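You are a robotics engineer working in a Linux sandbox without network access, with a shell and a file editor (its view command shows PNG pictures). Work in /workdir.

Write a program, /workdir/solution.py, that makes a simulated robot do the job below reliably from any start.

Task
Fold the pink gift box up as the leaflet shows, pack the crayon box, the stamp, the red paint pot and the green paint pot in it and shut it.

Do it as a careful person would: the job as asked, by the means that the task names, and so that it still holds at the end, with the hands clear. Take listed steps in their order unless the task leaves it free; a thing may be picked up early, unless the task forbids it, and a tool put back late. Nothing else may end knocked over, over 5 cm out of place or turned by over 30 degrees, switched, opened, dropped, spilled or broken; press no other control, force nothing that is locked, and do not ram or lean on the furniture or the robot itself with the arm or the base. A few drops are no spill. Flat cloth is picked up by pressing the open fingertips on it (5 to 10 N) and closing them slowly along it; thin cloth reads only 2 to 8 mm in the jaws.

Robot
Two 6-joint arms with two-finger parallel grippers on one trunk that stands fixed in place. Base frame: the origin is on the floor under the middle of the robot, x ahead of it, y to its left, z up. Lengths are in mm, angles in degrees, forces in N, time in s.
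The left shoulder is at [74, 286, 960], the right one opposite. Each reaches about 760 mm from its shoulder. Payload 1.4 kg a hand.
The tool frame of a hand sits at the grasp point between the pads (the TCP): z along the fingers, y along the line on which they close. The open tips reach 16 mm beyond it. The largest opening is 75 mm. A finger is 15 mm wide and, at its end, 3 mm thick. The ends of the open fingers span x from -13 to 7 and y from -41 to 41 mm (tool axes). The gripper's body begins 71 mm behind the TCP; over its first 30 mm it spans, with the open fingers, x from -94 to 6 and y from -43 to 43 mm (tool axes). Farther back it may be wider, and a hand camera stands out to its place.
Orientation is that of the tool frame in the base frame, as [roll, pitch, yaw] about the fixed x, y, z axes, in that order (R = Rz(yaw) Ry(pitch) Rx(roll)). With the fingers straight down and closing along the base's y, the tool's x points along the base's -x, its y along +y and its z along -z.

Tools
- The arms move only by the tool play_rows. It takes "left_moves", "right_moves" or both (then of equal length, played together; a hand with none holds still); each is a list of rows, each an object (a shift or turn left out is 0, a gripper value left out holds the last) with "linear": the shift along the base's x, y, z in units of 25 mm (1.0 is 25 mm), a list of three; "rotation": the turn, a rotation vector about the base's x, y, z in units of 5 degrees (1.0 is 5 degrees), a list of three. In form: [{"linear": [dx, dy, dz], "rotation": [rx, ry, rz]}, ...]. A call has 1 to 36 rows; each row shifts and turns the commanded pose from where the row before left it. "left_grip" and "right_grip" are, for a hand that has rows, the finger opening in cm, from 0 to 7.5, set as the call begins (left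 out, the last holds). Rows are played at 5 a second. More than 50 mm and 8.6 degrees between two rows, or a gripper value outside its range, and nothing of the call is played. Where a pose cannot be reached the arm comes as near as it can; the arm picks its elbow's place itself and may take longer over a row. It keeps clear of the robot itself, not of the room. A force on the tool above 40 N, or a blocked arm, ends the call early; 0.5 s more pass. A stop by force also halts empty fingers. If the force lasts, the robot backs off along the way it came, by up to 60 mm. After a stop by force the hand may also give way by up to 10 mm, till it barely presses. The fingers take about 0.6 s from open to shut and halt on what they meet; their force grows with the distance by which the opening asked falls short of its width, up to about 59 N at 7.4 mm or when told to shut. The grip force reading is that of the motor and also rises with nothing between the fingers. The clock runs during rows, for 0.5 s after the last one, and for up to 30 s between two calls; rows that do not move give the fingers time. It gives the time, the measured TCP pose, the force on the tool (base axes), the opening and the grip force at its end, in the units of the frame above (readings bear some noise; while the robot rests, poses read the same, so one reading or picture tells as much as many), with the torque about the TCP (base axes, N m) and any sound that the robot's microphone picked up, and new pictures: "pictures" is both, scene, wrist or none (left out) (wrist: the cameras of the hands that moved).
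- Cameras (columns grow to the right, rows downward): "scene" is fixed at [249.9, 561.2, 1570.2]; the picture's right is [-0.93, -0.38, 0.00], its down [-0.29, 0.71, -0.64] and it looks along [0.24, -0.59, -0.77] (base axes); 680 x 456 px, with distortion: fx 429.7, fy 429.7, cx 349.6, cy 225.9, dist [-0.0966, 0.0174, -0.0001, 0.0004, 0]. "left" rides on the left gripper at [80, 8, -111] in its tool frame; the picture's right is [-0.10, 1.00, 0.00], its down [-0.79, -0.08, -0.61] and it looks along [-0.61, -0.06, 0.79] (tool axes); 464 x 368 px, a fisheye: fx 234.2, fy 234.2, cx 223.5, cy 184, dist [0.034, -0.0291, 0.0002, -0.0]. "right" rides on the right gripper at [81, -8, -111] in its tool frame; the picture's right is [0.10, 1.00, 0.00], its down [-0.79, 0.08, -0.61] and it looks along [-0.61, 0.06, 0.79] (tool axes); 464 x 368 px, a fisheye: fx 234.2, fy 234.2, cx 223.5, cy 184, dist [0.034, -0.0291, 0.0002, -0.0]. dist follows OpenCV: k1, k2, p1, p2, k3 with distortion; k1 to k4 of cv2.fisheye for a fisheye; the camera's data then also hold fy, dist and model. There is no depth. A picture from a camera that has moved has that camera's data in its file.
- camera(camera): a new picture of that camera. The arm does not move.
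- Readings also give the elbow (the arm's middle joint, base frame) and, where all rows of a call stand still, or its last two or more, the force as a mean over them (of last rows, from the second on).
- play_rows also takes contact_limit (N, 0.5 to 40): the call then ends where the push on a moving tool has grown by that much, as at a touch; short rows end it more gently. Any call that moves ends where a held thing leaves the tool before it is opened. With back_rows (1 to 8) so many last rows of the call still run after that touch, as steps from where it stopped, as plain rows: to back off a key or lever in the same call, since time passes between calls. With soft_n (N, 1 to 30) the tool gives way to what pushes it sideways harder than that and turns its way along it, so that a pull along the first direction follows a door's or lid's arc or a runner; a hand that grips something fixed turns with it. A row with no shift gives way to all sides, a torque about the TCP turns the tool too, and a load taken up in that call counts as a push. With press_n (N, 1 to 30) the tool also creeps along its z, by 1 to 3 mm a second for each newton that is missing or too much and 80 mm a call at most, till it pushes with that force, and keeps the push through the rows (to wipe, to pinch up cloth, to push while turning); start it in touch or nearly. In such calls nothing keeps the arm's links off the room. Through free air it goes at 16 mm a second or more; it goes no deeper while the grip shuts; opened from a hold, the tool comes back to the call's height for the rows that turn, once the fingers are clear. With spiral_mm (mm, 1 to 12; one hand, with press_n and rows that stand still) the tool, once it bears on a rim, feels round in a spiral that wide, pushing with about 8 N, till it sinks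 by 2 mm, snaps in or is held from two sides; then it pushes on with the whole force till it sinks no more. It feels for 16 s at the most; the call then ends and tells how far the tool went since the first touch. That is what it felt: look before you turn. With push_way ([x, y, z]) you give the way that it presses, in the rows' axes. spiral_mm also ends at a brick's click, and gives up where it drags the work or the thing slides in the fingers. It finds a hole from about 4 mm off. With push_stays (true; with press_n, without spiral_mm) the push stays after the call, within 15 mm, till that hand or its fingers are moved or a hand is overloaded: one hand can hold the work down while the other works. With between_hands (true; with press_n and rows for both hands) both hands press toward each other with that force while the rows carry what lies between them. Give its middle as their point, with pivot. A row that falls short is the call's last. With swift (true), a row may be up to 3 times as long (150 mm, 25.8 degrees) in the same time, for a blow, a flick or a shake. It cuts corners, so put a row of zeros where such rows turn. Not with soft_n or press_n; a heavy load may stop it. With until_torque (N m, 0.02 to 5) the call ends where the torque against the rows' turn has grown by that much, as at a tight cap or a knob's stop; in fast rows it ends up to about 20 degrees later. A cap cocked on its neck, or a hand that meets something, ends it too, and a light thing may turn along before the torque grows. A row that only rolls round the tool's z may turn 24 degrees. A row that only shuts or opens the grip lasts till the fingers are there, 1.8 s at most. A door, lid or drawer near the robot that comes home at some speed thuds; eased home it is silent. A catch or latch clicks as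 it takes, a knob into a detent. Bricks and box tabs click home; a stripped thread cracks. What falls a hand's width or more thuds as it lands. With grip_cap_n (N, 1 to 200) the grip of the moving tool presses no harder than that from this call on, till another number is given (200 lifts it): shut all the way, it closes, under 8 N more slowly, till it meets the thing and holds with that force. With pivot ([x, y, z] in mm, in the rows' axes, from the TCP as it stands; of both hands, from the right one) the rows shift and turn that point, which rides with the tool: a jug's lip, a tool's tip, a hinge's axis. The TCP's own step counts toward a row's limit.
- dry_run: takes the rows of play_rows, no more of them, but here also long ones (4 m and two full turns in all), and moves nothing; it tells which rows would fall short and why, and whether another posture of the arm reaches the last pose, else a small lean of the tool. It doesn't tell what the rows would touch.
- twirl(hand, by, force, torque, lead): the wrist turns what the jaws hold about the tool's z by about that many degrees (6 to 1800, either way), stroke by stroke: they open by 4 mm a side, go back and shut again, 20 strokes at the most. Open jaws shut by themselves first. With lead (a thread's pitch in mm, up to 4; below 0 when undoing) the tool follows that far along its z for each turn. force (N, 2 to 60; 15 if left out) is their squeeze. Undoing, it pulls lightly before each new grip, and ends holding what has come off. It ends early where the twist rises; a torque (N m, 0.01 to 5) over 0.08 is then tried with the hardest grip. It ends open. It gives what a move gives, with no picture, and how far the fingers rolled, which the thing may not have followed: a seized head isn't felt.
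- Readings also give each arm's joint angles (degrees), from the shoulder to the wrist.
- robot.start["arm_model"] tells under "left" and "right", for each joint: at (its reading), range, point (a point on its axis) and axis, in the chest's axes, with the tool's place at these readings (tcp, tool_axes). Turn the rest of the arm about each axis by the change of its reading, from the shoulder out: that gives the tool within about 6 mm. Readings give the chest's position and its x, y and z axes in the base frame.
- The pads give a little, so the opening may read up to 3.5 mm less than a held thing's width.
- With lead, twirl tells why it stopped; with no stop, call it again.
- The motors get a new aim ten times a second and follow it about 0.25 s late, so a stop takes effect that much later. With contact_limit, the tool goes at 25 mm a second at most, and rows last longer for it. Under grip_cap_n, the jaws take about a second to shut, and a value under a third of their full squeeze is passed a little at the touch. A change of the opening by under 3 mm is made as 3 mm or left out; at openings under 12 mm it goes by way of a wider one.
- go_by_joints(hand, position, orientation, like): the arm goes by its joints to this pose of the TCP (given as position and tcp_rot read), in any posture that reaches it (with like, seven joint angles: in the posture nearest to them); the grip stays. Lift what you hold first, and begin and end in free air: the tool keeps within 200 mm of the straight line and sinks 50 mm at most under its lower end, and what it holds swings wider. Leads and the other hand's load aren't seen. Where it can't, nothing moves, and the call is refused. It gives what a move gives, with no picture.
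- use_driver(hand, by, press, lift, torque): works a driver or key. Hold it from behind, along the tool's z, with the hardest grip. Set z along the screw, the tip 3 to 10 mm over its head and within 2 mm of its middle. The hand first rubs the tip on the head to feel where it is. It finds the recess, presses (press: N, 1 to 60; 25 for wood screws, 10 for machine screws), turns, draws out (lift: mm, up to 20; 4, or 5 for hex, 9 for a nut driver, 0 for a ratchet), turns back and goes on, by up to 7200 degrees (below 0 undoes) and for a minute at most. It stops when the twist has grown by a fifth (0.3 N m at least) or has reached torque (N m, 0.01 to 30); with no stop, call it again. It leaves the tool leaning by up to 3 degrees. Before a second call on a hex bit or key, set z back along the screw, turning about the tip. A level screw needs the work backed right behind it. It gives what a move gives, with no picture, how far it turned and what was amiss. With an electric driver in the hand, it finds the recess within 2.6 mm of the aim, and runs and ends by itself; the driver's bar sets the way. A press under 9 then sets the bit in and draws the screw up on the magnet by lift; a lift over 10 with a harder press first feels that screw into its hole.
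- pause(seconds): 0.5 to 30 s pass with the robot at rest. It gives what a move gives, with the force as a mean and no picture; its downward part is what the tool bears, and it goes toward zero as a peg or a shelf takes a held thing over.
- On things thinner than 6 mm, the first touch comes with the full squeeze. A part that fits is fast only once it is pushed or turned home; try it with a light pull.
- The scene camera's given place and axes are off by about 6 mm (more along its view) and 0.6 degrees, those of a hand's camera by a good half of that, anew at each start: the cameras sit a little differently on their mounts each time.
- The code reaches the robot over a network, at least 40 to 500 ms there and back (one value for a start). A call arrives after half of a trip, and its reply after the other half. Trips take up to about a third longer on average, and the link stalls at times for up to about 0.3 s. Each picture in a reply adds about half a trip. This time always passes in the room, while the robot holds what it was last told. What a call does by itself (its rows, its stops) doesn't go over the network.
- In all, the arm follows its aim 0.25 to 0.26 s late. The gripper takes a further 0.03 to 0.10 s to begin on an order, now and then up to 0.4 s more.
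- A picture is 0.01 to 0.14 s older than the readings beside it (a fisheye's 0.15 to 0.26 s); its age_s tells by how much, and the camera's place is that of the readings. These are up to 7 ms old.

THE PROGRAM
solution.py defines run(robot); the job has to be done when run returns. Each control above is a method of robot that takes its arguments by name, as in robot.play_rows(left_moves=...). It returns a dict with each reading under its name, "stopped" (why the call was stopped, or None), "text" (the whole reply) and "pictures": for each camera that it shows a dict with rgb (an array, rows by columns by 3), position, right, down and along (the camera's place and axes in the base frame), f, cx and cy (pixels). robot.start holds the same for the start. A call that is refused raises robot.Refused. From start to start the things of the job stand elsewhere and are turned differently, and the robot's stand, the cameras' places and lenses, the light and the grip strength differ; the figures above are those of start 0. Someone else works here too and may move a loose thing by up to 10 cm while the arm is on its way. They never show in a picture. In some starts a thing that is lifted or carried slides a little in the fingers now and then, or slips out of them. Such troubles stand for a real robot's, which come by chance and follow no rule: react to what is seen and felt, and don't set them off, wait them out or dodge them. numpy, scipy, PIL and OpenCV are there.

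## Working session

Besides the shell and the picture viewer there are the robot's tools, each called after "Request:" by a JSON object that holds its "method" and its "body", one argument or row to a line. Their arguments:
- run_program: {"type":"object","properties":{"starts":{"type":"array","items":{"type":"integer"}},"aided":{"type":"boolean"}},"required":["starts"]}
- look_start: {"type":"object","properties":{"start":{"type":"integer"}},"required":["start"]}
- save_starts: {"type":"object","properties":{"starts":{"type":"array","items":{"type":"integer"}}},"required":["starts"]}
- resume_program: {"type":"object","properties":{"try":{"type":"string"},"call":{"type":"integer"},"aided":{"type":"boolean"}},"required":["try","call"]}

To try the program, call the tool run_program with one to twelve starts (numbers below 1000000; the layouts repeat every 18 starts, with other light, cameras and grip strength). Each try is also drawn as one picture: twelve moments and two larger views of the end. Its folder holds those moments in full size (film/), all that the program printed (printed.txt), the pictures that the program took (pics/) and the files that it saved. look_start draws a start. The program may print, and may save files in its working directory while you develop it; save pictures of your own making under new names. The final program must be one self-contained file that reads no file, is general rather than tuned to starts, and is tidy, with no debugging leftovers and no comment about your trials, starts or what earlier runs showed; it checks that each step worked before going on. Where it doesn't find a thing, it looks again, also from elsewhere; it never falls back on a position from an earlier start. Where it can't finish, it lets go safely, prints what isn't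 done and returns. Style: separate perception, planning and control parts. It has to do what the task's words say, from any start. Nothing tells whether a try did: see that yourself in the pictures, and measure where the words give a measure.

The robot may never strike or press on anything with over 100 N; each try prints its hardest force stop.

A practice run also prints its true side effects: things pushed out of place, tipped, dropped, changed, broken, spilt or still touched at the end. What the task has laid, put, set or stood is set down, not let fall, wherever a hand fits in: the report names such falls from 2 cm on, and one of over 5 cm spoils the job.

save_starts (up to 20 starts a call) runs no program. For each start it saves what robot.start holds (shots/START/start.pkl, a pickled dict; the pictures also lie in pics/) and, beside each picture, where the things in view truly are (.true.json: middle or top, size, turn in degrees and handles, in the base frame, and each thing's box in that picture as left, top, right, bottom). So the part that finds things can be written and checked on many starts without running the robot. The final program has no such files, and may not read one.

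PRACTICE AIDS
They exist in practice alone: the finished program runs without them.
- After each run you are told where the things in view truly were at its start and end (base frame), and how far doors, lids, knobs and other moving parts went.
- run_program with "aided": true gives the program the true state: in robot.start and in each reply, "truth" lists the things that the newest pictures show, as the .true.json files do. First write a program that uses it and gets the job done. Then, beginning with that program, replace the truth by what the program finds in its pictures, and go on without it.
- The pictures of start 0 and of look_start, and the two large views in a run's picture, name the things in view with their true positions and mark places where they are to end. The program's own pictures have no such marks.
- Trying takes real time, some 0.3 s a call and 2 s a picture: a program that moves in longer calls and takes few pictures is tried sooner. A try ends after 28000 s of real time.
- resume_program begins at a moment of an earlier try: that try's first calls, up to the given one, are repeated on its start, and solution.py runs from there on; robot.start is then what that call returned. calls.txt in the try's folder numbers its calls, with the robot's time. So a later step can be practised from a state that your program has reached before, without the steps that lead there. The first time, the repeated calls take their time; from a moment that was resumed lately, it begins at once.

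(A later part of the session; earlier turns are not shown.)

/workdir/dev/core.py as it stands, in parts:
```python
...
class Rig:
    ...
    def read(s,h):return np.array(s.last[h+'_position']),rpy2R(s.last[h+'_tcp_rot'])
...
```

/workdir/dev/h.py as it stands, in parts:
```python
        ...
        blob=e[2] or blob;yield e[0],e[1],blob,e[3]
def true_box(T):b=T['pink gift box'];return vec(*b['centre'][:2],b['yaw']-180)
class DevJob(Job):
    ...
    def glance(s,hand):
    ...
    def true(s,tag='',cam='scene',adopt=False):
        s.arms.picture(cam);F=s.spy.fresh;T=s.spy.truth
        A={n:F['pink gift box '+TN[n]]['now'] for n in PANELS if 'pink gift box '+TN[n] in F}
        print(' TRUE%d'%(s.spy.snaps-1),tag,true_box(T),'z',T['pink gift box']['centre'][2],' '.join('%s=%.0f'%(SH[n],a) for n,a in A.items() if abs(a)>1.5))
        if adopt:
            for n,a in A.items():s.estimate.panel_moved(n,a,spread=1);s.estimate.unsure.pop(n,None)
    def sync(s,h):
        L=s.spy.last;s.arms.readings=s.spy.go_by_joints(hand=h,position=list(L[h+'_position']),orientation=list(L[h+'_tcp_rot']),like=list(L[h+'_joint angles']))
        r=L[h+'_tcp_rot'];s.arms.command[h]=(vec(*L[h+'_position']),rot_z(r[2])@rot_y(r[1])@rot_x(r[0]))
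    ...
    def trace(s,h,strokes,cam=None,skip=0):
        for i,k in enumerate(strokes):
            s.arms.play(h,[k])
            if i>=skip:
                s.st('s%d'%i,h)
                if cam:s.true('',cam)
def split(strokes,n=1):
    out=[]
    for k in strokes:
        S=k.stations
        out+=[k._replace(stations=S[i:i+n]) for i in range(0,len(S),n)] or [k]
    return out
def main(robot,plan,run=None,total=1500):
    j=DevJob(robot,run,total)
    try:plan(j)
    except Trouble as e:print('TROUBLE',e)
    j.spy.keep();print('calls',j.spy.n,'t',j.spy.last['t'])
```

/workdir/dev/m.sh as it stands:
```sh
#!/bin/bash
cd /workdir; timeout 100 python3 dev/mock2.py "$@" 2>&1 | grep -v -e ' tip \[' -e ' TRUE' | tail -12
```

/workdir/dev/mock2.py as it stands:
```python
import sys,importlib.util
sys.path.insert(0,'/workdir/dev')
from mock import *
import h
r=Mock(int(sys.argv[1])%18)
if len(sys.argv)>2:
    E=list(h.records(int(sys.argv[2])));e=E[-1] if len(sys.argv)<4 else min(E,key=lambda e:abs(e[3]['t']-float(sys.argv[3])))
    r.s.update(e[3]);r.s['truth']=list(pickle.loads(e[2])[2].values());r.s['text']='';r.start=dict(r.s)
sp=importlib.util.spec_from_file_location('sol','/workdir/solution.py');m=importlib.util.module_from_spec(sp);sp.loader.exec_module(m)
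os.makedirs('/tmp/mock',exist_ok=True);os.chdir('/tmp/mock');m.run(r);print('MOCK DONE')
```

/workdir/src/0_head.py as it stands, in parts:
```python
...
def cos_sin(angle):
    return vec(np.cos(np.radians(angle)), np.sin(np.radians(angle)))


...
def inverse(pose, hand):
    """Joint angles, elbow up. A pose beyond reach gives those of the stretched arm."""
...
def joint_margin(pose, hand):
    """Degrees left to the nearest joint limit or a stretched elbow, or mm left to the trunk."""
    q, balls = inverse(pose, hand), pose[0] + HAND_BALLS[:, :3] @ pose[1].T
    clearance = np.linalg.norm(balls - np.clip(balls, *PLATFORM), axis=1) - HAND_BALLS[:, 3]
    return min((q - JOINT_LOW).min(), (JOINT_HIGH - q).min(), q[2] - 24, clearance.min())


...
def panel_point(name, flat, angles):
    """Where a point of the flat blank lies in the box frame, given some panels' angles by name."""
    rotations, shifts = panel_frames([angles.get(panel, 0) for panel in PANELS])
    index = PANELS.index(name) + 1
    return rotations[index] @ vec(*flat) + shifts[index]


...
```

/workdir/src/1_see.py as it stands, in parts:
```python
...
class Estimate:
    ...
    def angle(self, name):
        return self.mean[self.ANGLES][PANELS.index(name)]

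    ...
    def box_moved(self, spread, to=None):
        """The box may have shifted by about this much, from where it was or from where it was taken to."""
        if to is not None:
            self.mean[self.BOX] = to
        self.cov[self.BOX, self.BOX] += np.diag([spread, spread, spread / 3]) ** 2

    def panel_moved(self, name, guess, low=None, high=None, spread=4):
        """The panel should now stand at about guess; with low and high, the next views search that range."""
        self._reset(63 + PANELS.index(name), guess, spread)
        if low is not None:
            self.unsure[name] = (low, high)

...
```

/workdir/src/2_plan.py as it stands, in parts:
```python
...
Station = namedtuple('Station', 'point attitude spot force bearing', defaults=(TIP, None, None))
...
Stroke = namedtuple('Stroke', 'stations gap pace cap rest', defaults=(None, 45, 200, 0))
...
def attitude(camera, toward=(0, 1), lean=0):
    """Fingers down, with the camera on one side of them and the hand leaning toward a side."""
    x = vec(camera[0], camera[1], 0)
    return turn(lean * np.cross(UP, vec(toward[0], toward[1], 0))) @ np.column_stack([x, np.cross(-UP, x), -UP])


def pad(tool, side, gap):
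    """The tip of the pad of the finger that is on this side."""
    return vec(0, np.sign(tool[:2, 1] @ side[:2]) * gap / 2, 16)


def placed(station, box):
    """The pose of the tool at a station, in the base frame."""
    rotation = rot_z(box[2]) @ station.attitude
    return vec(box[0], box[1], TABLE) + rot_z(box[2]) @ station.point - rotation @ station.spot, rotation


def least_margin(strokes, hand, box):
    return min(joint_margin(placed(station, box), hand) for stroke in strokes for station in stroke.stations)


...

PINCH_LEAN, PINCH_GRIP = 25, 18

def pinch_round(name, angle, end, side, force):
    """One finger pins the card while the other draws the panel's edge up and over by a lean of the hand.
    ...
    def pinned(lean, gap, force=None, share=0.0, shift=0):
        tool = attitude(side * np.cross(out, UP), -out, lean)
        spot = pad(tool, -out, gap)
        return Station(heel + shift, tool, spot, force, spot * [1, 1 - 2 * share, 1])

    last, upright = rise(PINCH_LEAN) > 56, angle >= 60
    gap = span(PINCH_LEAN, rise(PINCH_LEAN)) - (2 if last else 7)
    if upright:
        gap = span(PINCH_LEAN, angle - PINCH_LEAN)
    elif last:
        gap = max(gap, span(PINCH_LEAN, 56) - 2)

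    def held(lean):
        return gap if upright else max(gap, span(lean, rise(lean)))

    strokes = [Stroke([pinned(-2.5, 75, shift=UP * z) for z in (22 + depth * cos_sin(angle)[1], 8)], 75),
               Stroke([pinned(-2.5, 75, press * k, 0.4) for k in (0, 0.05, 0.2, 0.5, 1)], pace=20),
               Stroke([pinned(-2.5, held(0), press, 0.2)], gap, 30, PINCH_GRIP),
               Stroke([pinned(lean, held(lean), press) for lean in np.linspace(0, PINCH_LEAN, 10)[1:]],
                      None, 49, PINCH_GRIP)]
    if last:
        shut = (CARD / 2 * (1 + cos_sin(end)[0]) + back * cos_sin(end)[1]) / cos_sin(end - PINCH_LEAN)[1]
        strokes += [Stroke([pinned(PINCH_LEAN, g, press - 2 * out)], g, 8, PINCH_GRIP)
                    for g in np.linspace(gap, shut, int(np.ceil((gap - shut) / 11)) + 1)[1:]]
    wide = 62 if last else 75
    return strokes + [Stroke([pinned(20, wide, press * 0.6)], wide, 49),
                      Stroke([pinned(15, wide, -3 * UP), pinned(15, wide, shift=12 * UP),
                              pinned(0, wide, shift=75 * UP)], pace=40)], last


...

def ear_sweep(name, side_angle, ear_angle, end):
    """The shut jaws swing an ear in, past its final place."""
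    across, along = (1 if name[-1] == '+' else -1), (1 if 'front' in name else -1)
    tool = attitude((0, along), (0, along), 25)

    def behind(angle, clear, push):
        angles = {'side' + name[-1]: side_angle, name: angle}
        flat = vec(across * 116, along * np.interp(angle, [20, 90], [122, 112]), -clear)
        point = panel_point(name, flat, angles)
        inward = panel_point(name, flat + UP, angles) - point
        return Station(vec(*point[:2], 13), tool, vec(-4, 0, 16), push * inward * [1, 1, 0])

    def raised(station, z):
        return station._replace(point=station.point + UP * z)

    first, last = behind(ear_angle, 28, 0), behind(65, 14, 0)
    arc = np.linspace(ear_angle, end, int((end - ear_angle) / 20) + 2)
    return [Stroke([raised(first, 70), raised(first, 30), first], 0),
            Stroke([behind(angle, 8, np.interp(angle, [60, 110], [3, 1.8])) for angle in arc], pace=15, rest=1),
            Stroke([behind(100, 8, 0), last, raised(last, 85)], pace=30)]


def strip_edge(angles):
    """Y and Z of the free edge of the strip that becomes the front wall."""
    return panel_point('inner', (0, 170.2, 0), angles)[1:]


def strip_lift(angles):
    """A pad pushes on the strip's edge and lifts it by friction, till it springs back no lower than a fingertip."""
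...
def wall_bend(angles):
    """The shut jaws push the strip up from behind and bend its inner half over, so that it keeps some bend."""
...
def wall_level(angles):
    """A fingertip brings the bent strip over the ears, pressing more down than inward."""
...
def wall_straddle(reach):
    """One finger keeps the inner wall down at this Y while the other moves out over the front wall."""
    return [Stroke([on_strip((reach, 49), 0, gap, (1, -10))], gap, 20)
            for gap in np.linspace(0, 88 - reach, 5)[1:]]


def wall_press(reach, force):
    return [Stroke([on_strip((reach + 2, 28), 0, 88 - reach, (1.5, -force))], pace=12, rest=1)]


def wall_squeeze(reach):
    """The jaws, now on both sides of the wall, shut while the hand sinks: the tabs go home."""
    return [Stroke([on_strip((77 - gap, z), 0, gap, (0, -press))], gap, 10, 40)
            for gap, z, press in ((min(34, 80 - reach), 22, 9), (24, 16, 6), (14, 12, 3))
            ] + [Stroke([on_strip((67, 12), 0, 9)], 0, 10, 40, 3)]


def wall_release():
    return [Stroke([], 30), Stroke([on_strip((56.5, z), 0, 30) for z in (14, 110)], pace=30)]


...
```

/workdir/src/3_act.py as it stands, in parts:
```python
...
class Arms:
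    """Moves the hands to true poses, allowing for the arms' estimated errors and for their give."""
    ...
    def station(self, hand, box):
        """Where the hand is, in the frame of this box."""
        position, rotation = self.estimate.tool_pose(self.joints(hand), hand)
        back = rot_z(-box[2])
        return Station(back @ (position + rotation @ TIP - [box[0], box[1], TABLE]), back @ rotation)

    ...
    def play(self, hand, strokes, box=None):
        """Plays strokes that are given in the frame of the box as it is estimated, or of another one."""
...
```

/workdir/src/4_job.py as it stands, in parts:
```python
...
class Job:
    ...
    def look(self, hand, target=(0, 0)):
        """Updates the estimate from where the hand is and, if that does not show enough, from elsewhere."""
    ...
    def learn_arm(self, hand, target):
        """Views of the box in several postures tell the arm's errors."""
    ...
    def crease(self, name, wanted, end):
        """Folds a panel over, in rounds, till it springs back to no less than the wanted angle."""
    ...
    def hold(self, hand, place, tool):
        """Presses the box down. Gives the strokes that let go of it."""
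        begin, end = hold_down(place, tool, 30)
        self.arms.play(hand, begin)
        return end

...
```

View /tmp/m.png

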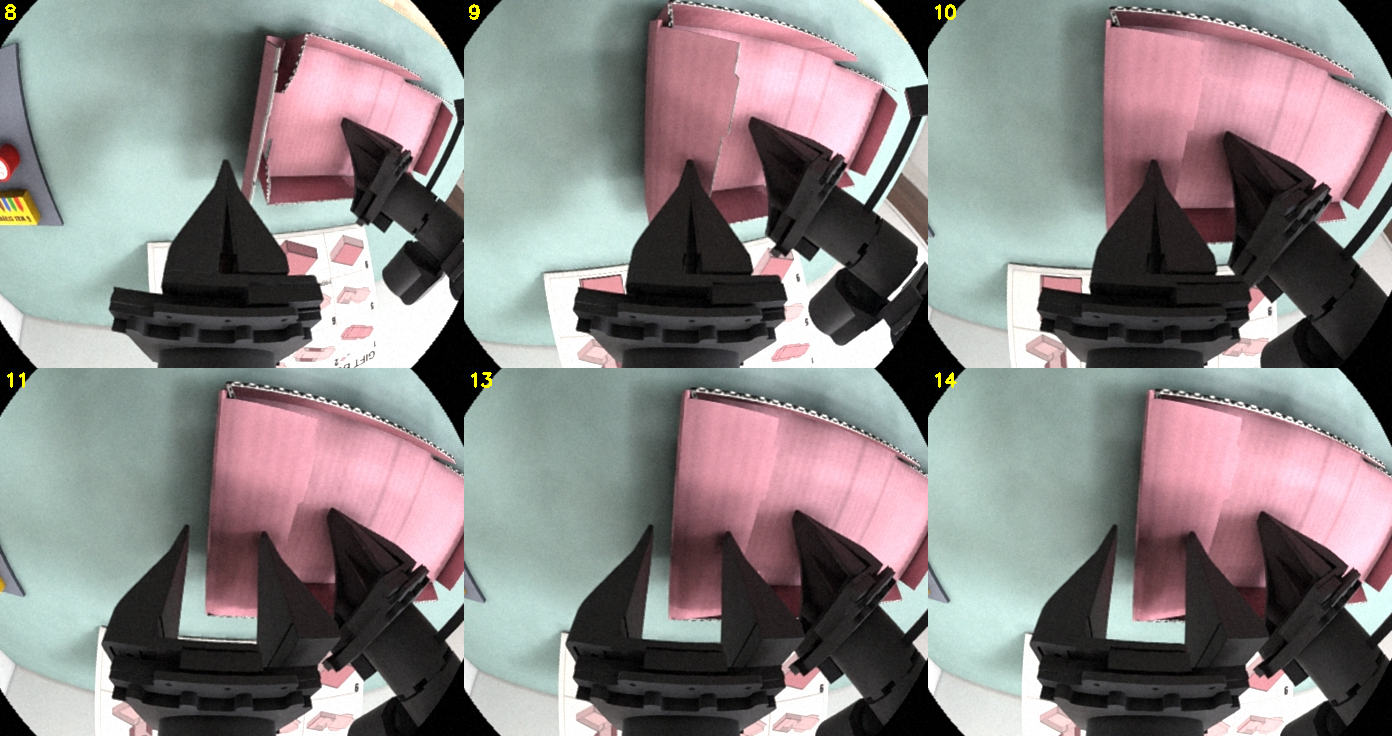

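View /workdir/runs/048_start11/film.png

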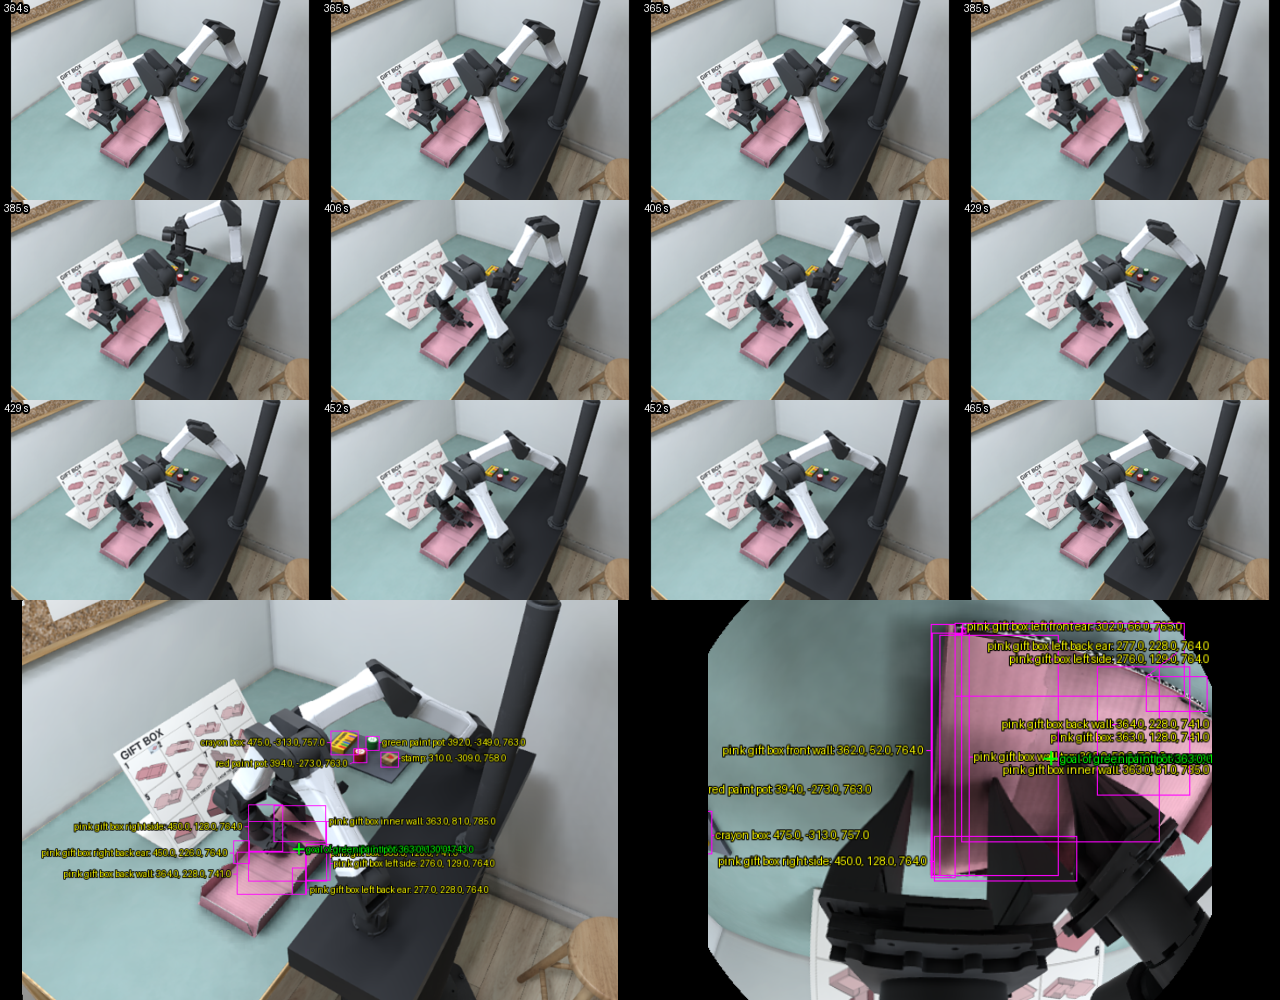

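```bash
cd /workdir; cat > solution.py <<'E'
import sys
sys.path.insert(0,'/workdir/dev')
from h import *
def ear_fold(name, side_angle, ear_angle, end):
    across, along = (1 if name[-1] == '+' else -1), (1 if 'front' in name else -1)
    tool, wide = attitude((0, along), (0, along), 25), 52
    def behind(angle, clear, push):
        angles = {'side' + name[-1]: side_angle, name: angle}
        flat = vec(across * 116, along * np.interp(angle, [20, 90], [122, 112]), -clear)
        point = panel_point(name, flat, angles)
        inward = panel_point(name, flat + UP, angles) - point
        return Station(vec(*point[:2], 13), tool, pad(tool, vec(-across, 0), wide + 3) - [4, 0, 0], push * inward * [1, 1, 0])
    def astride(gap, y):
        return Station(vec(across * (88.5 + 25 * cos_sin(side_angle)[0]), along * y, 13), tool, pad(tool, vec(across, 0), gap), vec(0,-along*1.0,0))
    def raised(station, z):
        return station._replace(point=station.point + UP * z)
    first, last = behind(ear_angle, 28, 0), behind(70, 16, 0)
    shut = 35 * np.tan(np.radians(180 - end)) + CARD
    return [Stroke([raised(first, 70), raised(first, 30), first], wide),
            Stroke([behind(angle, 8, 2.5) for angle in np.linspace(ear_angle, 110, int((110 - ear_angle) / 20) + 2)], pace=15),
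            Stroke([astride(40,62)], 40, 8, 20),
            Stroke([astride(shut,58)], shut, 8, 20, 1),
            Stroke([behind(100, 8, 0), last, raised(last, 85)], wide, 25)]
def plan(j):
    j.sync('right');j.learn_arm('right',vec(10,150))
    j.arms.play('right',[Stroke([Station(vec(40,330,150),attitude((1,0)))])])
    j.crease('side+',86,172);j.crease('side-',86,172)
    S=max((pinch_round('top',0,0,s,28)[0] for s in(-1,1)),key=lambda S:least_margin(S[:1],'left',j.estimate.box))
    j.arms.play('left',S);j.estimate.box_moved(3);j.estimate.panel_moved('top',5,spread=1)
    j.glance('left');j.true('pre')
    j.hold('left',(0,-30),attitude((1,0),(0,-1),25))
    A=j.angles()
    j.arms.play('right',ear_sweep('front ear+',A['side+'],0,150));j.true('sweep+','right',True)
    j.trace('right',ear_fold('front ear-',A['side-'],0,146),'right',1);j.true('','right',True)
def run(robot):main(robot,plan,42)
E
dev/m.sh 11 42
```

```text
restored 0.0
calls 53 t 436.5999999999999
MOCK DONE
```

Request:
{"method": "resume_program", "body": {
  "try": "042_start11",
  "call": 214,
  "aided": true
}}

```text
start 11: the program ran to its end; ended at 470 s after 60 calls; force stops 0; side effects: gift box is still touched; picture: runs/049_start11/film.png
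truly, at the start (base frame, mm): pink gift box middle [401.0, 124.0, 741.0], turned -179.0 degrees; crayon box middle [475.0, -313.0, 757.0], turned -88.0 degrees; pink gift box inside top [402.0, 122.0, 743.0], turned -179.0 degrees; stamp middle [310.0, -309.0, 758.0], turned -97.0 degrees; red paint pot middle [394.0, -273.0, 763.0], turned -111.0 degrees; green paint pot middle [392.0, -349.0, 763.0], turned -71.0 degrees; pink gift box right back ear middle [295.0, 23.0, 741.0], turned to 0.0 degrees (shut 90.0, open 0.0); pink gift box right side middle [292.0, 122.0, 741.0], turned to 0.0 degrees (shut 90.0, open 0.0); goods board middle [390.0, -311.0, 744.0], turned -91.0 degrees; pink gift box right lid wing middle [307.0, -74.0, 741.0], turned to 0.0 degrees (shut 90.0, open 0.0); pink gift box back wall middle [404.0, 25.0, 741.0], turned to -0.0 degrees (shut 90.0, open 0.0); pink gift box lid flap middle [408.0, -158.0, 741.0], turned to 0.0 degrees (shut 90.0, open 0.0); pink gift box lid middle [406.0, -69.0, 741.0], turned to 0.0 degrees (shut 90.0, open 0.0); pink gift box right front ear middle [290.0, 223.0, 741.0], turned to -0.0 degrees (shut 90.0, open 0.0); pink gift box front wall middle [399.0, 223.0, 741.0], turned to -0.0 degrees (shut 90.0, open 0.0); pink gift box wall top middle [398.0, 249.0, 741.0], turned to -0.0 degrees (shut 90.0, open 0.0)
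truly, at the end (base frame, mm): pink gift box middle [343.0, 129.0, 741.0], turned -2.0 degrees; crayon box middle [475.0, -313.0, 757.0], turned -88.0 degrees; pink gift box inside top [343.0, 131.0, 743.0], turned -2.0 degrees; stamp middle [310.0, -309.0, 758.0], turned -97.0 degrees; red paint pot middle [394.0, -273.0, 763.0], turned -111.0 degrees; green paint pot middle [392.0, -349.0, 763.0], turned -71.0 degrees; pink gift box back wall middle [346.0, 228.0, 741.0], turned to 0.0 degrees (shut 90.0, open 0.0); pink gift box right front ear middle [404.0, 47.0, 769.0], turned to 75.7 degrees (shut 90.0, open 0.0); pink gift box right side middle [434.0, 126.0, 764.0], turned to 77.8 degrees (shut 90.0, open 0.0); pink gift box left side middle [251.0, 132.0, 764.0], turned to 76.3 degrees (shut 90.0, open 0.0); pink gift box right back ear middle [437.0, 225.0, 763.0], turned to -0.9 degrees (shut 90.0, open 0.0); pink gift box left back ear middle [253.0, 231.0, 763.0], turned to -2.6 degrees (shut 90.0, open 0.0); pink gift box left front ear middle [276.0, 53.0, 770.0], turned to 79.6 degrees (shut 90.0, open 0.0); pink gift box wall top middle [339.0, 4.0, 742.0], turned to 4.0 degrees (shut 90.0, open 0.0); pink gift box front wall middle [339.0, 30.0, 741.0], turned to -0.0 degrees (shut 90.0, open 0.0); pink gift box inner wall middle [338.0, -21.0, 743.0], turned to -0.1 degrees (shut 90.0, open 0.0)
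truly, parts that move: pink gift box right back ear turns from 90 (shut) to 0 (open) degrees: 0 at the start, -3.7 to 1.2 on the way, -0.9 at the end; pink gift box right side turns from 90 (shut) to 0 (open) degrees: 0 at the start, 0 to 137.9 on the way, 77.8 at the end; pink gift box right lid wing turns from 90 (shut) to 0 (open) degrees: 0 at the start, 0 to 88.2 on the way, 88.1 at the end; pink gift box back wall turns from 90 (shut) to 0 (open) degrees: -0 at the start, -0 to 0.1 on the way, 0 at the end; pink gift box lid flap turns from 90 (shut) to 0 (open) degrees: 0 at the start, 0 to 93.1 on the way, 93.1 at the end; pink gift box lid turns from 90 (shut) to 0 (open) degrees: 0 at the start, 0 to 0 on the way, -0 at the end; pink gift box right front ear turns from 90 (shut) to 0 (open) degrees: -0 at the start, -3.6 to 140.7 on the way, 75.7 at the end; pink gift box front wall turns from 90 (shut) to 0 (open) degrees: -0 at the start, -0 to 0.1 on the way, -0 at the end
restored 0.3
 see0 t369 r ok 181/186 [-1.7  1.2  0.5] 
 see1 t373 r ok 212/219 [-2.   1.6  0.4] 
 see2 t377 r ok 117/120 [-1.8  1.8  0.4] 
 see3 t381 r ok 174/196 [-2.1  1.6  0.4] 
 see4 t405 l ok 78/81 [-0.3  0.7  0.3] s+ 83/82 
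 see5 t426 l ok 56/72 [7.  0.7 1.2] s- 88/78 
 see6 t440 l ok 98/108 [-0.   0.2  1. ] s- 87/78 
 TRUE7 pre [ 343.  129. -182.] z 742.0 top=4 s-=78 s+=81 fe+=-3
 TRUE8 sweep+ [ 343.  129. -182.] z 741.0 top=4 s-=78 s+=76 fe+=80 be+=-3
   s1 r tip [-84.1  59.3  20.1] lean [ 1.1 27.9] F [6.4 5.5 0.9] gap 52.2 gf 0.5 t462
 TRUE9  [ 343.  129. -182.] z 741.0 top=4 s-=74 s+=76 fe-=120 fe+=80 be+=-3
   s2 r tip [-75.5  56.3  19. ] lean [ 0.8 26.6] F [6.5 7.4 0.4] gap 40.4 gf 0.9 t463
 TRUE10  [ 343.  129. -182.] z 741.0 top=4 s-=76 s+=76 fe-=124 fe+=80 be+=-3
   s3 r tip [-78.9  52.9  17.6] lean [ 0.3 26.2] F [5.7 5.6 1.7] gap 26.0 gf 0.7 t466
 TRUE11  [ 343.  129. -182.] z 741.0 top=4 s-=81 s+=76 fe-=141 fe+=80 be+=-3
   s4 r tip [-79.7 108.3  91.2] lean [-0.2 24.3] F [ 2.  -0.3 -3.1] gap 52.0 gf 0.1 t469
 TRUE12  [ 343.  129. -182.] z 741.0 top=4 s-=78 s+=76 fe-=76 fe+=80 be+=-3
 TRUE13  [ 343.  129. -182.] z 741.0 top=4 s-=78 s+=76 fe-=76 fe+=80 be+=-3
calls 60 t 468.7
```

```bash
cd /workdir; python3 - <<'E'
import re
p='src/2_plan.py';s=open(p).read()
old=s[s.index("    if last:\n        shut = (CARD"):s.index("    wide = 62 if last else 75")]
new='''    if last:
        shut = (CARD / 2 * (1 + cos_sin(end)[0]) + back * cos_sin(end)[1]) / cos_sin(end - PRESS_LEAN)[1]
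        strokes += [Stroke([pinned(PINCH_LEAN, g, press - 2 * out)], g, 8, PINCH_GRIP)
                    for g in np.linspace(gap, shut, int(np.ceil((gap - shut) / 11)) + 1)[1:]]
        strokes.append(Stroke([pinned(lean, shut, press - out, 0.6) for lean in (21, 17, PRESS_LEAN)],
                              None, 12, PINCH_GRIP, 3))
'''
s=s.replace(old,new).replace("PINCH_LEAN, PINCH_GRIP = 25, 18","PINCH_LEAN, PRESS_LEAN, PINCH_GRIP = 25, 12, 18")
old=s[s.index("def ear_sweep"):s.index("def strip_edge")]
new='''def ear_fold(name, side_angle, ear_angle, shut):
    """One finger swings an ear in. Then the jaws pinch it toward its side wall, down to the gap shut."""
    across, along = (1 if name[-1] == '+' else -1), (1 if 'front' in name else -1)
    tool, wide = attitude((0, along), (0, along), 25), 52

    def behind(angle, clear, push):
        angles = {'side' + name[-1]: side_angle, name: angle}
        flat = vec(across * 116, along * np.interp(angle, [20, 90], [122, 112]), -clear)
        point = panel_point(name, flat, angles)
        inward = panel_point(name, flat + UP, angles) - point
        return Station(vec(*point[:2], 13), tool, pad(tool, vec(-across, 0), wide + 3) - [4, 0, 0],
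                       push * inward * [1, 1, 0])

    def astride(gap, y):
        return Station(vec(across * (87 + 25 * cos_sin(side_angle)[0]), along * y, 13), tool,
                       pad(tool, vec(across, 0), gap), vec(0, -along, 0))

    def raised(station, z):
        return station._replace(point=station.point + UP * z)

    first, last = behind(ear_angle, 28, 0), behind(75, 16, 0)
    arc = np.linspace(ear_angle, 100, int((100 - ear_angle) / 20) + 2)
    return [Stroke([raised(first, 70), raised(first, 30), first], wide),
            Stroke([behind(angle, 8, 2) for angle in arc] + [astride(wide, 66)], pace=15),
            Stroke([astride(35, 60)], 35, 8, 20), Stroke([astride(shut, 56)], shut, 8, 20, 2),
            Stroke([astride(35, 60)], 35), Stroke([astride(wide, 70), last, raised(last, 85)], wide, 25)]


'''
s=s.replace(old,new);open(p,'w').write(s)
E
cat > solution.py <<'E'
import sys
sys.path.insert(0,'/workdir/dev')
from h import *
def plan(j):
    j.sync('right');j.learn_arm('right',vec(10,150))
    j.arms.play('right',[Stroke([Station(vec(40,330,150),attitude((1,0)))])])
    for n in('side+','side-'):
        S=max((pinch_round(n,j.estimate.angle(n),165,s,28)[0] for s in(-1,1)),key=lambda S:least_margin(S[:1],'left',j.estimate.box))
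        j.arms.play('left',S[:-4]);j.trace('left',S[-4:-2],'left');j.arms.play('left',S[-2:])
        j.estimate.box_moved(5);j.estimate.panel_moved(n,86,70,105);j.look('left',HINGES[n][1]);j.true('','scene',True)
    S=max((pinch_round('top',0,0,s,28)[0] for s in(-1,1)),key=lambda S:least_margin(S[:1],'left',j.estimate.box))
    j.arms.play('left',S);j.estimate.box_moved(3);j.estimate.panel_moved('top',5,spread=1)
    j.glance('left');j.true('pre','left',True)
    j.hold('left',(0,-30),attitude((1,0),(0,-1),25))
    for n in'+-':
        S=ear_fold('front ear'+n,j.estimate.angle('side'+n),0,14)
        j.arms.play('right',S[:3]);j.trace('right',S[3:4],'right');j.arms.play('right',S[4:]);j.true('','right',True)
    j.arms.play('right',strip_lift(j.angles()))
    j.true('','right',True)
    if strip_edge(j.angles())[1]<25 and not j.spy.mock:return
    j.arms.play('right',wall_bend(j.angles()));j.true('bent','right',True)
    S=wall_level(j.angles());j.arms.play('right',S[:1]);j.trace('right',split(S[1:],4),'right')
    reach=np.clip(j.arms.station('right',j.estimate.box).point[1],35,44)
    j.trace('right',wall_straddle(reach),'right',3)
    for f in(11,15,19):
        j.trace('right',wall_press(reach,f),'right')
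        if j.arms.station('right',j.estimate.box).point[2]<35:break
    j.trace('right',wall_squeeze(reach),'right');j.trace('right',wall_release(),'right',1)
def run(robot):main(robot,plan,42)
E
dev/m.sh 11 42
```

```text
restored 0.0
calls 93 t 478.8999999999999
MOCK DONE
```

Request:
{"method": "resume_program", "body": {
  "try": "042_start11",
  "call": 214,
  "aided": true
}}

```text
start 11: the program ran to its end; ended at 453 s after 51 calls; force stops 0; side effects: gift box is still touched; picture: runs/050_start11/film.png
truly, at the start (base frame, mm): pink gift box middle [401.0, 124.0, 741.0], turned -179.0 degrees; crayon box middle [475.0, -313.0, 757.0], turned -88.0 degrees; pink gift box inside top [402.0, 122.0, 743.0], turned -179.0 degrees; stamp middle [310.0, -309.0, 758.0], turned -97.0 degrees; red paint pot middle [394.0, -273.0, 763.0], turned -111.0 degrees; green paint pot middle [392.0, -349.0, 763.0], turned -71.0 degrees; pink gift box right back ear middle [295.0, 23.0, 741.0], turned to 0.0 degrees (shut 90.0, open 0.0); pink gift box right side middle [292.0, 122.0, 741.0], turned to 0.0 degrees (shut 90.0, open 0.0); goods board middle [390.0, -311.0, 744.0], turned -91.0 degrees; pink gift box right lid wing middle [307.0, -74.0, 741.0], turned to 0.0 degrees (shut 90.0, open 0.0); pink gift box back wall middle [404.0, 25.0, 741.0], turned to -0.0 degrees (shut 90.0, open 0.0); pink gift box lid flap middle [408.0, -158.0, 741.0], turned to 0.0 degrees (shut 90.0, open 0.0); pink gift box lid middle [406.0, -69.0, 741.0], turned to 0.0 degrees (shut 90.0, open 0.0); pink gift box right front ear middle [290.0, 223.0, 741.0], turned to -0.0 degrees (shut 90.0, open 0.0); pink gift box front wall middle [399.0,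 223.0, 741.0], turned to -0.0 degrees (shut 90.0, open 0.0); pink gift box wall top middle [398.0, 249.0, 741.0], turned to -0.0 degrees (shut 90.0, open 0.0)
truly, at the end (base frame, mm): pink gift box middle [358.0, 131.0, 741.0], turned -1.0 degrees; crayon box middle [475.0, -313.0, 757.0], turned -88.0 degrees; pink gift box inside top [358.0, 133.0, 743.0], turned -1.0 degrees; stamp middle [310.0, -309.0, 758.0], turned -97.0 degrees; red paint pot middle [394.0, -273.0, 763.0], turned -111.0 degrees; green paint pot middle [392.0, -349.0, 763.0], turned -71.0 degrees; pink gift box back wall middle [359.0, 230.0, 741.0], turned to 0.0 degrees (shut 90.0, open 0.0); pink gift box left side middle [268.0, 132.0, 764.0], turned to 81.6 degrees (shut 90.0, open 0.0); pink gift box left front ear middle [265.0, 31.0, 764.0], turned to -2.5 degrees (shut 90.0, open 0.0); pink gift box right side middle [449.0, 130.0, 764.0], turned to 78.7 degrees (shut 90.0, open 0.0); pink gift box left back ear middle [268.0, 231.0, 764.0], turned to -2.5 degrees (shut 90.0, open 0.0); pink gift box right back ear middle [450.0, 229.0, 763.0], turned to -0.6 degrees (shut 90.0, open 0.0); pink gift box front wall middle [357.0, 32.0, 742.0], turned to 0.0 degrees (shut 90.0, open 0.0); pink gift box lid middle [360.0, 324.0, 741.0], turned to -0.0 degrees (shut 90.0, open 0.0); pink gift box wall top middle [356.0, 6.0, 742.0], turned to 4.3 degrees (shut 90.0, open 0.0); pink gift box right front ear middle [448.0, 28.0, 764.0], turned to -0.5 degrees (shut 90.0, open 0.0)
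truly, parts that move: pink gift box right back ear turns from 90 (shut) to 0 (open) degrees: 0 at the start, -5.5 to 1.2 on the way, -0.6 at the end; pink gift box right side turns from 90 (shut) to 0 (open) degrees: 0 at the start, 0 to 137.8 on the way, 78.7 at the end; pink gift box right lid wing turns from 90 (shut) to 0 (open) degrees: 0 at the start, 0 to 88.2 on the way, 88.2 at the end; pink gift box back wall turns from 90 (shut) to 0 (open) degrees: -0 at the start, -0 to -0 on the way, 0 at the end; pink gift box lid flap turns from 90 (shut) to 0 (open) degrees: 0 at the start, 0 to 93.1 on the way, 93.1 at the end; pink gift box lid turns from 90 (shut) to 0 (open) degrees: 0 at the start, 0 to 0 on the way, -0 at the end; pink gift box right front ear turns from 90 (shut) to 0 (open) degrees: -0 at the start, -5.5 to 1.1 on the way, -0.5 at the end; pink gift box front wall turns from 90 (shut) to 0 (open) degrees: -0 at the start, -0 to 0.1 on the way, 0 at the end
restored 0.3
 see0 t369 r ok 181/186 [-1.7  1.2  0.5] 
 see1 t373 r ok 213/219 [-1.6  1.3  0.5] 
 see2 t377 r ok 118/121 [-1.4  1.6  0.5] 
 see3 t381 r ok 177/197 [-1.8  1.4  0.5] 
   s0 l tip [55.   1.3  3.9] lean [-25.2   0. ] F [ 3.6 -1.4 26.2] gap 27.0 gf 5.2 t400
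 TRUE4  [ 362.  125. -180.] z 741.0 s-=77 s+=139 fe+=-10 be+=-10
   s1 l tip [62.1  2.   2.3] lean [-14.2  -1. ] F [-0.7  1.4 25.9] gap 26.8 gf 5.3 t403
 TRUE5  [ 362.  125. -180.] z 741.0 s-=77 s+=141 fe+=-14 be+=-14
 see6 t407 l ok 78/81 [0.8 0.1 0.4] s+ 82/82 
 TRUE7  [ 362.  127. -180.] z 742.0 s-=77 s+=82 fe+=-2 be+=-2
   s0 l tip [-53.4   4.4   5.5] lean [24.9 -1.1] F [-2.8  1.6 13.7] gap 27.2 gf 3.6 t423
 TRUE8  [ 364.  127. -180.] z 741.0 s-=138 s+=82 fe-=-4 fe+=-2 be-=-4 be+=-2 w-=88
   s1 l tip [-60.2   3.7   2.1] lean [13.7 -0.7] F [-1.8  1.  15.4] gap 27.2 gf 3.7 t426
 TRUE9  [ 364.  127. -180.] z 741.0 s-=137 s+=82 fe-=-6 fe+=-2 be-=-6 be+=-2 w-=88
 see10 t429 l ok 83/86 [1.2 0.9 1.4] s- 82/79 
 TRUE11  [ 358.  128. -181.] z 742.0 s-=79 s+=82 fe+=-2
 see12 t444 l ok 114/117 [-1.5  0.1  1.3] 
 TRUE13 pre [ 358.  131. -181.] z 742.0 top=4 s-=79 s+=82 fe+=-2
   >> 51 right hand out of reach, approached as far as the arm can: row 13 (row 13: the arm would meet the robot's body; short by 36.0 mm and 0.0 degrees)
TROUBLE the right hand was halted (out of reach)
calls 51 t 452.9
```

```bash
cd /workdir; python3 - <<'E'
p='src/2_plan.py';s=open(p).read()
s=s.replace("cos_sin(end - PRESS_LEAN)[1]","cos_sin(end - PINCH_LEAN)[1]")
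s=s.replace('''        strokes.append(Stroke([pinned(lean, shut, press - out, 0.6) for lean in (21, 17, PRESS_LEAN)],
                              None, 12, PINCH_GRIP, 3))
''','').replace("PINCH_LEAN, PRESS_LEAN, PINCH_GRIP = 25, 12, 18","PINCH_LEAN, PINCH_GRIP = 25, 18")
s=s.replace("def behind(angle, clear, push):\n        angles = {'side'","def behind(angle, clear, push, gap=0):\n        angles = {'side'").replace("pad(tool, vec(-across, 0), wide + 3)","pad(tool, vec(-across, 0), gap + 3)")
old=s[s.index("    first, last = behind(ear_angle, 28, 0), behind(75"):s.index("def strip_edge")]
new='''    first, last = behind(ear_angle, 28, 0), behind(75, 16, 0, wide)
    return [Stroke([raised(first, 70), raised(first, 30), first], 0),
            Stroke([behind(angle, 8, 2) for angle in np.linspace(min(ear_angle, 60), 60, 4)], pace=15),
            Stroke([behind(70, 8, 2, wide)], wide, 12),
            Stroke([behind(90, 8, 2, wide), astride(wide, 66)], pace=15),
            Stroke([astride(35, 60)], 35, 8, 20), Stroke([astride(shut, 56)], shut, 8, 20, 2),
            Stroke([astride(35, 60)], 35), Stroke([astride(wide, 70), last, raised(last, 85)], wide, 25)]


'''
s=s.replace(old,new);open(p,'w').write(s)
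p='dev/h.py';s=open(p).read()
s=s.replace("def true_box(T)",'''_aim=Arms.aim
def _aim2(s,hand,station,box):
    m=joint_margin(placed(station,box),hand)
    if m<2:print('   MARGIN',hand,round(m,1),station.point,inverse(placed(station,box),hand))
    return _aim(s,hand,station,box)
Arms.aim=_aim2
def true_box(T)''');open(p,'w').write(s)
E
cat > solution.py <<'E'
import sys
sys.path.insert(0,'/workdir/dev')
from h import *
def plan(j):
    j.sync('right');j.learn_arm('right',vec(10,150))
    j.arms.play('right',[Stroke([Station(vec(40,330,150),attitude((1,0)))])])
    S=max((pinch_round('top',0,0,s,28)[0] for s in(-1,1)),key=lambda S:least_margin(S[:1],'left',j.estimate.box))
    j.arms.play('left',S);j.estimate.box_moved(3);j.estimate.panel_moved('top',5,spread=1)
    j.glance('left');j.true('pre','left',True)
    j.hold('left',(0,-30),attitude((1,0),(0,-1),25))
    for n in'+-':
        S=ear_fold('front ear'+n,j.estimate.angle('side'+n),0,14)
        j.arms.play('right',S[:5]);j.trace('right',S[5:6],'right');j.arms.play('right',S[6:]);j.true('','right',True)
    j.arms.play('right',strip_lift(j.angles()))
    j.true('','right',True)
    if strip_edge(j.angles())[1]<25 and not j.spy.mock:return
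    j.arms.play('right',wall_bend(j.angles()));j.true('bent','right',True)
    S=wall_level(j.angles());j.arms.play('right',S[:1]);j.trace('right',split(S[1:],4),'right')
    reach=np.clip(j.arms.station('right',j.estimate.box).point[1],35,41)
    j.trace('right',wall_straddle(reach),'right',3)
    for f in(11,15,19):
        j.trace('right',wall_press(reach,f),'right')
        if j.arms.station('right',j.estimate.box).point[2]<35:break
    j.trace('right',wall_squeeze(reach),'right');j.trace('right',wall_release(),'right',1)
def run(robot):main(robot,plan,42)
E
dev/m.sh 11 42
```

```text
restored 0.0
calls 69 t 451.9000000000001
MOCK DONE
```

Request:
{"method": "resume_program", "body": {
  "try": "042_start11",
  "call": 214,
  "aided": true
}}

```text
start 11: the program ran to its end; ended at 494 s after 78 calls; force stops 0; side effects: gift box is still touched; picture: runs/051_start11/film.png
truly, at the start (base frame, mm): pink gift box middle [401.0, 124.0, 741.0], turned -179.0 degrees; crayon box middle [475.0, -313.0, 757.0], turned -88.0 degrees; pink gift box inside top [402.0, 122.0, 743.0], turned -179.0 degrees; stamp middle [310.0, -309.0, 758.0], turned -97.0 degrees; red paint pot middle [394.0, -273.0, 763.0], turned -111.0 degrees; green paint pot middle [392.0, -349.0, 763.0], turned -71.0 degrees; pink gift box right back ear middle [295.0, 23.0, 741.0], turned to 0.0 degrees (shut 90.0, open 0.0); pink gift box right side middle [292.0, 122.0, 741.0], turned to 0.0 degrees (shut 90.0, open 0.0); goods board middle [390.0, -311.0, 744.0], turned -91.0 degrees; pink gift box right lid wing middle [307.0, -74.0, 741.0], turned to 0.0 degrees (shut 90.0, open 0.0); pink gift box back wall middle [404.0, 25.0, 741.0], turned to -0.0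 degrees (shut 90.0, open 0.0); pink gift box lid flap middle [408.0, -158.0, 741.0], turned to 0.0 degrees (shut 90.0, open 0.0); pink gift box lid middle [406.0, -69.0, 741.0], turned to 0.0 degrees (shut 90.0, open 0.0); pink gift box right front ear middle [290.0, 223.0, 741.0], turned to -0.0 degrees (shut 90.0, open 0.0); pink gift box front wall middle [399.0, 223.0, 741.0], turned to -0.0 degrees (shut 90.0, open 0.0); pink gift box wall top middle [398.0, 249.0, 741.0], turned to -0.0 degrees (shut 90.0, open 0.0)
truly, at the end (base frame, mm): pink gift box middle [363.0, 129.0, 741.0], turned 0.0 degrees; crayon box middle [475.0, -313.0, 757.0], turned -88.0 degrees; pink gift box inside top [363.0, 131.0, 743.0], turned 0.0 degrees; stamp middle [310.0, -309.0, 758.0], turned -97.0 degrees; red paint pot middle [394.0, -273.0, 763.0], turned -111.0 degrees; green paint pot middle [392.0, -349.0, 763.0], turned -71.0 degrees; pink gift box inner wall middle [363.0, 31.0, 802.0], turned to 7.4 degrees (shut 90.0, open 0.0); pink gift box back wall middle [363.0, 228.0, 741.0], turned to 0.0 degrees (shut 90.0, open 0.0); pink gift box wall top middle [363.0, 23.0, 778.0], turned to 54.6 degrees (shut 90.0, open 0.0); pink gift box left side middle [272.0, 129.0, 764.0], turned to 77.8 degrees (shut 90.0, open 0.0); pink gift box right side middle [455.0, 129.0, 764.0], turned to 77.3 degrees (shut 90.0, open 0.0); pink gift box front wall middle [363.0, 37.0, 758.0], turned to 47.4 degrees (shut 90.0, open 0.0); pink gift box left front ear middle [299.0, 52.0, 769.0], turned to 82.7 degrees (shut 90.0, open 0.0); pink gift box left back ear middle [273.0, 228.0, 763.0], turned to 0.7 degrees (shut 90.0, open 0.0); pink gift box right back ear middle [454.0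, 227.0, 763.0], turned to 1.1 degrees (shut 90.0, open 0.0); pink gift box right front ear middle [427.0, 52.0, 770.0], turned to 82.9 degrees (shut 90.0, open 0.0)
truly, parts that move: pink gift box right back ear turns from 90 (shut) to 0 (open) degrees: 0 at the start, 0 to 1.2 on the way, 1.1 at the end; pink gift box right side turns from 90 (shut) to 0 (open) degrees: 0 at the start, 0 to 90.7 on the way, 77.3 at the end; pink gift box right lid wing turns from 90 (shut) to 0 (open) degrees: 0 at the start, 0 to 88.2 on the way, 88.2 at the end; pink gift box back wall turns from 90 (shut) to 0 (open) degrees: -0 at the start, -0 to -0 on the way, 0 at the end; pink gift box lid flap turns from 90 (shut) to 0 (open) degrees: 0 at the start, 0 to 93.1 on the way, 93.1 at the end; pink gift box lid turns from 90 (shut) to 0 (open) degrees: 0 at the start, 0 to 0 on the way, -0 at the end; pink gift box right front ear turns from 90 (shut) to 0 (open) degrees: -0 at the start, -0 to 159.2 on the way, 82.9 at the end; pink gift box front wall turns from 90 (shut) to 0 (open) degrees: -0 at the start, -0 to 91.9 on the way, 47.4 at the end
0.8 14.7] lean [ 0.2 26.3] F [-4.6 -5.1 -2.4] gap 14.0 gf 0.4 t416
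 TRUE6  [ 363.  129. -180.] z 741.0 top=5 s-=77 s+=85 fe+=157
 TRUE7  [ 363.  129. -180.] z 741.0 top=5 s-=77 s+=78 fe+=83
   s0 r tip [-86.2  53.3  17.9] lean [ 0.3 25.9] F [-8.  -6.6 -0.6] gap 17.0 gf 1.3 t432
 TRUE8  [ 363.  129. -180.] z 741.0 top=5 s-=85 s+=78 fe-=159 fe+=83
 TRUE9  [ 363.  129. -180.] z 741.0 top=5 s-=77 s+=78 fe-=83 fe+=83
 TRUE10  [ 363.  129. -180.] z 741.0 front=30 top=8 inner=2 s-=77 s+=78 fe-=83 fe+=83
 TRUE11 bent [ 363.  129. -180.] z 741.0 front=47 top=41 inner=4 s-=77 s+=78 fe-=83 fe+=83
   s0 r tip [ 2.8 56.7 65.4] lean [ 0.5 16.5] F [1.5 2.3 2.4] gap 0.0 gf 36.8 t466
 TRUE12  [ 363.  129. -180.] z 741.0 front=77 top=60 inner=7 s-=77 s+=77 fe-=88 fe+=87
   s1 r tip [ 0.7 50.6 43.7] lean [0.2 3. ] F [7.  5.4 5.9] gap 0.0 gf 36.8 t468
 TRUE13  [ 363.  129. -180.] z 741.0 front=79 top=93 inner=13 s-=91 s+=91 fe-=98 fe+=97
   s3 r tip [-0.  35.9 48. ] lean [1.8 5.2] F [-2.2 -8.   8.4] gap 46.4 gf 0.1 t475
 TRUE14  [ 363.  129. -180.] z 741.0 front=71 top=95 inner=13 s-=90 s+=90 fe-=88 fe+=88
   s0 r tip [-0.1 36.8 46.6] lean [2.  5.7] F [ 1.9 -7.4 18.1] gap 46.2 gf 0.2 t477
 TRUE15  [ 363.  129. -180.] z 741.0 front=71 top=93 inner=16 s-=90 s+=90 fe-=88 fe+=88
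   s0 r tip [ 0.1 36.7 46.4] lean [2.3 5.9] F [ 0.8 -6.  20.2] gap 46.4 gf 0.1 t480
 TRUE16  [ 363.  129. -180.] z 741.0 front=70 top=93 inner=16 s-=90 s+=90 fe-=88 fe+=88
   s0 r tip [ 0.7 37.7 44.8] lean [2.2 5.6] F [ 4.1 -2.3 21.8] gap 46.2 gf 0.0 t482
 TRUE17  [ 363.  129. -180.] z 741.0 front=70 top=92 inner=17 s-=90 s+=90 fe-=88 fe+=88
   s0 r tip [-0.5 40.7 45.8] lean [1.5 4.8] F [ 2.5  1.2 15.6] gap 33.2 gf 0.0 t484
 TRUE18  [ 363.  129. -180.] z 741.0 front=70 top=92 inner=18 s-=90 s+=90 fe-=88 fe+=88
   s1 r tip [-0.4 44.8 45.5] lean [1.2 4.8] F [-1.1 -3.4 14.3] gap 23.6 gf 0.0 t486
 TRUE19  [ 363.  129. -180.] z 741.0 front=71 top=92 inner=18 s-=90 s+=90 fe-=89 fe+=89
   s2 r tip [-0.6 48.2 45.6] lean [1.1 5.5] F [-1.2 -2.1 12.5] gap 16.4 gf 0.0 t488
 TRUE20  [ 363.  129. -180.] z 741.0 front=71 top=92 inner=18 s-=90 s+=90 fe-=90 fe+=90
   s3 r tip [-0.2 56.2 45. ] lean [0.7 4.4] F [-1.6 -1.2  8.9] gap 0.0 gf 9.8 t490
 TRUE21  [ 363.  129. -180.] z 741.0 front=72 top=93 inner=15 s-=90 s+=90 fe-=91 fe+=90
   s1 r tip [  6.9  72.1 104.4] lean [-0.9 -0.1] F [ 7.9  6.4 -1.6] gap 30.0 gf 0.0 t494
 TRUE22  [ 363.  129. -180.] z 741.0 front=47 top=55 inner=7 s-=77 s+=78 fe-=83 fe+=83
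calls 78 t 493.7
```

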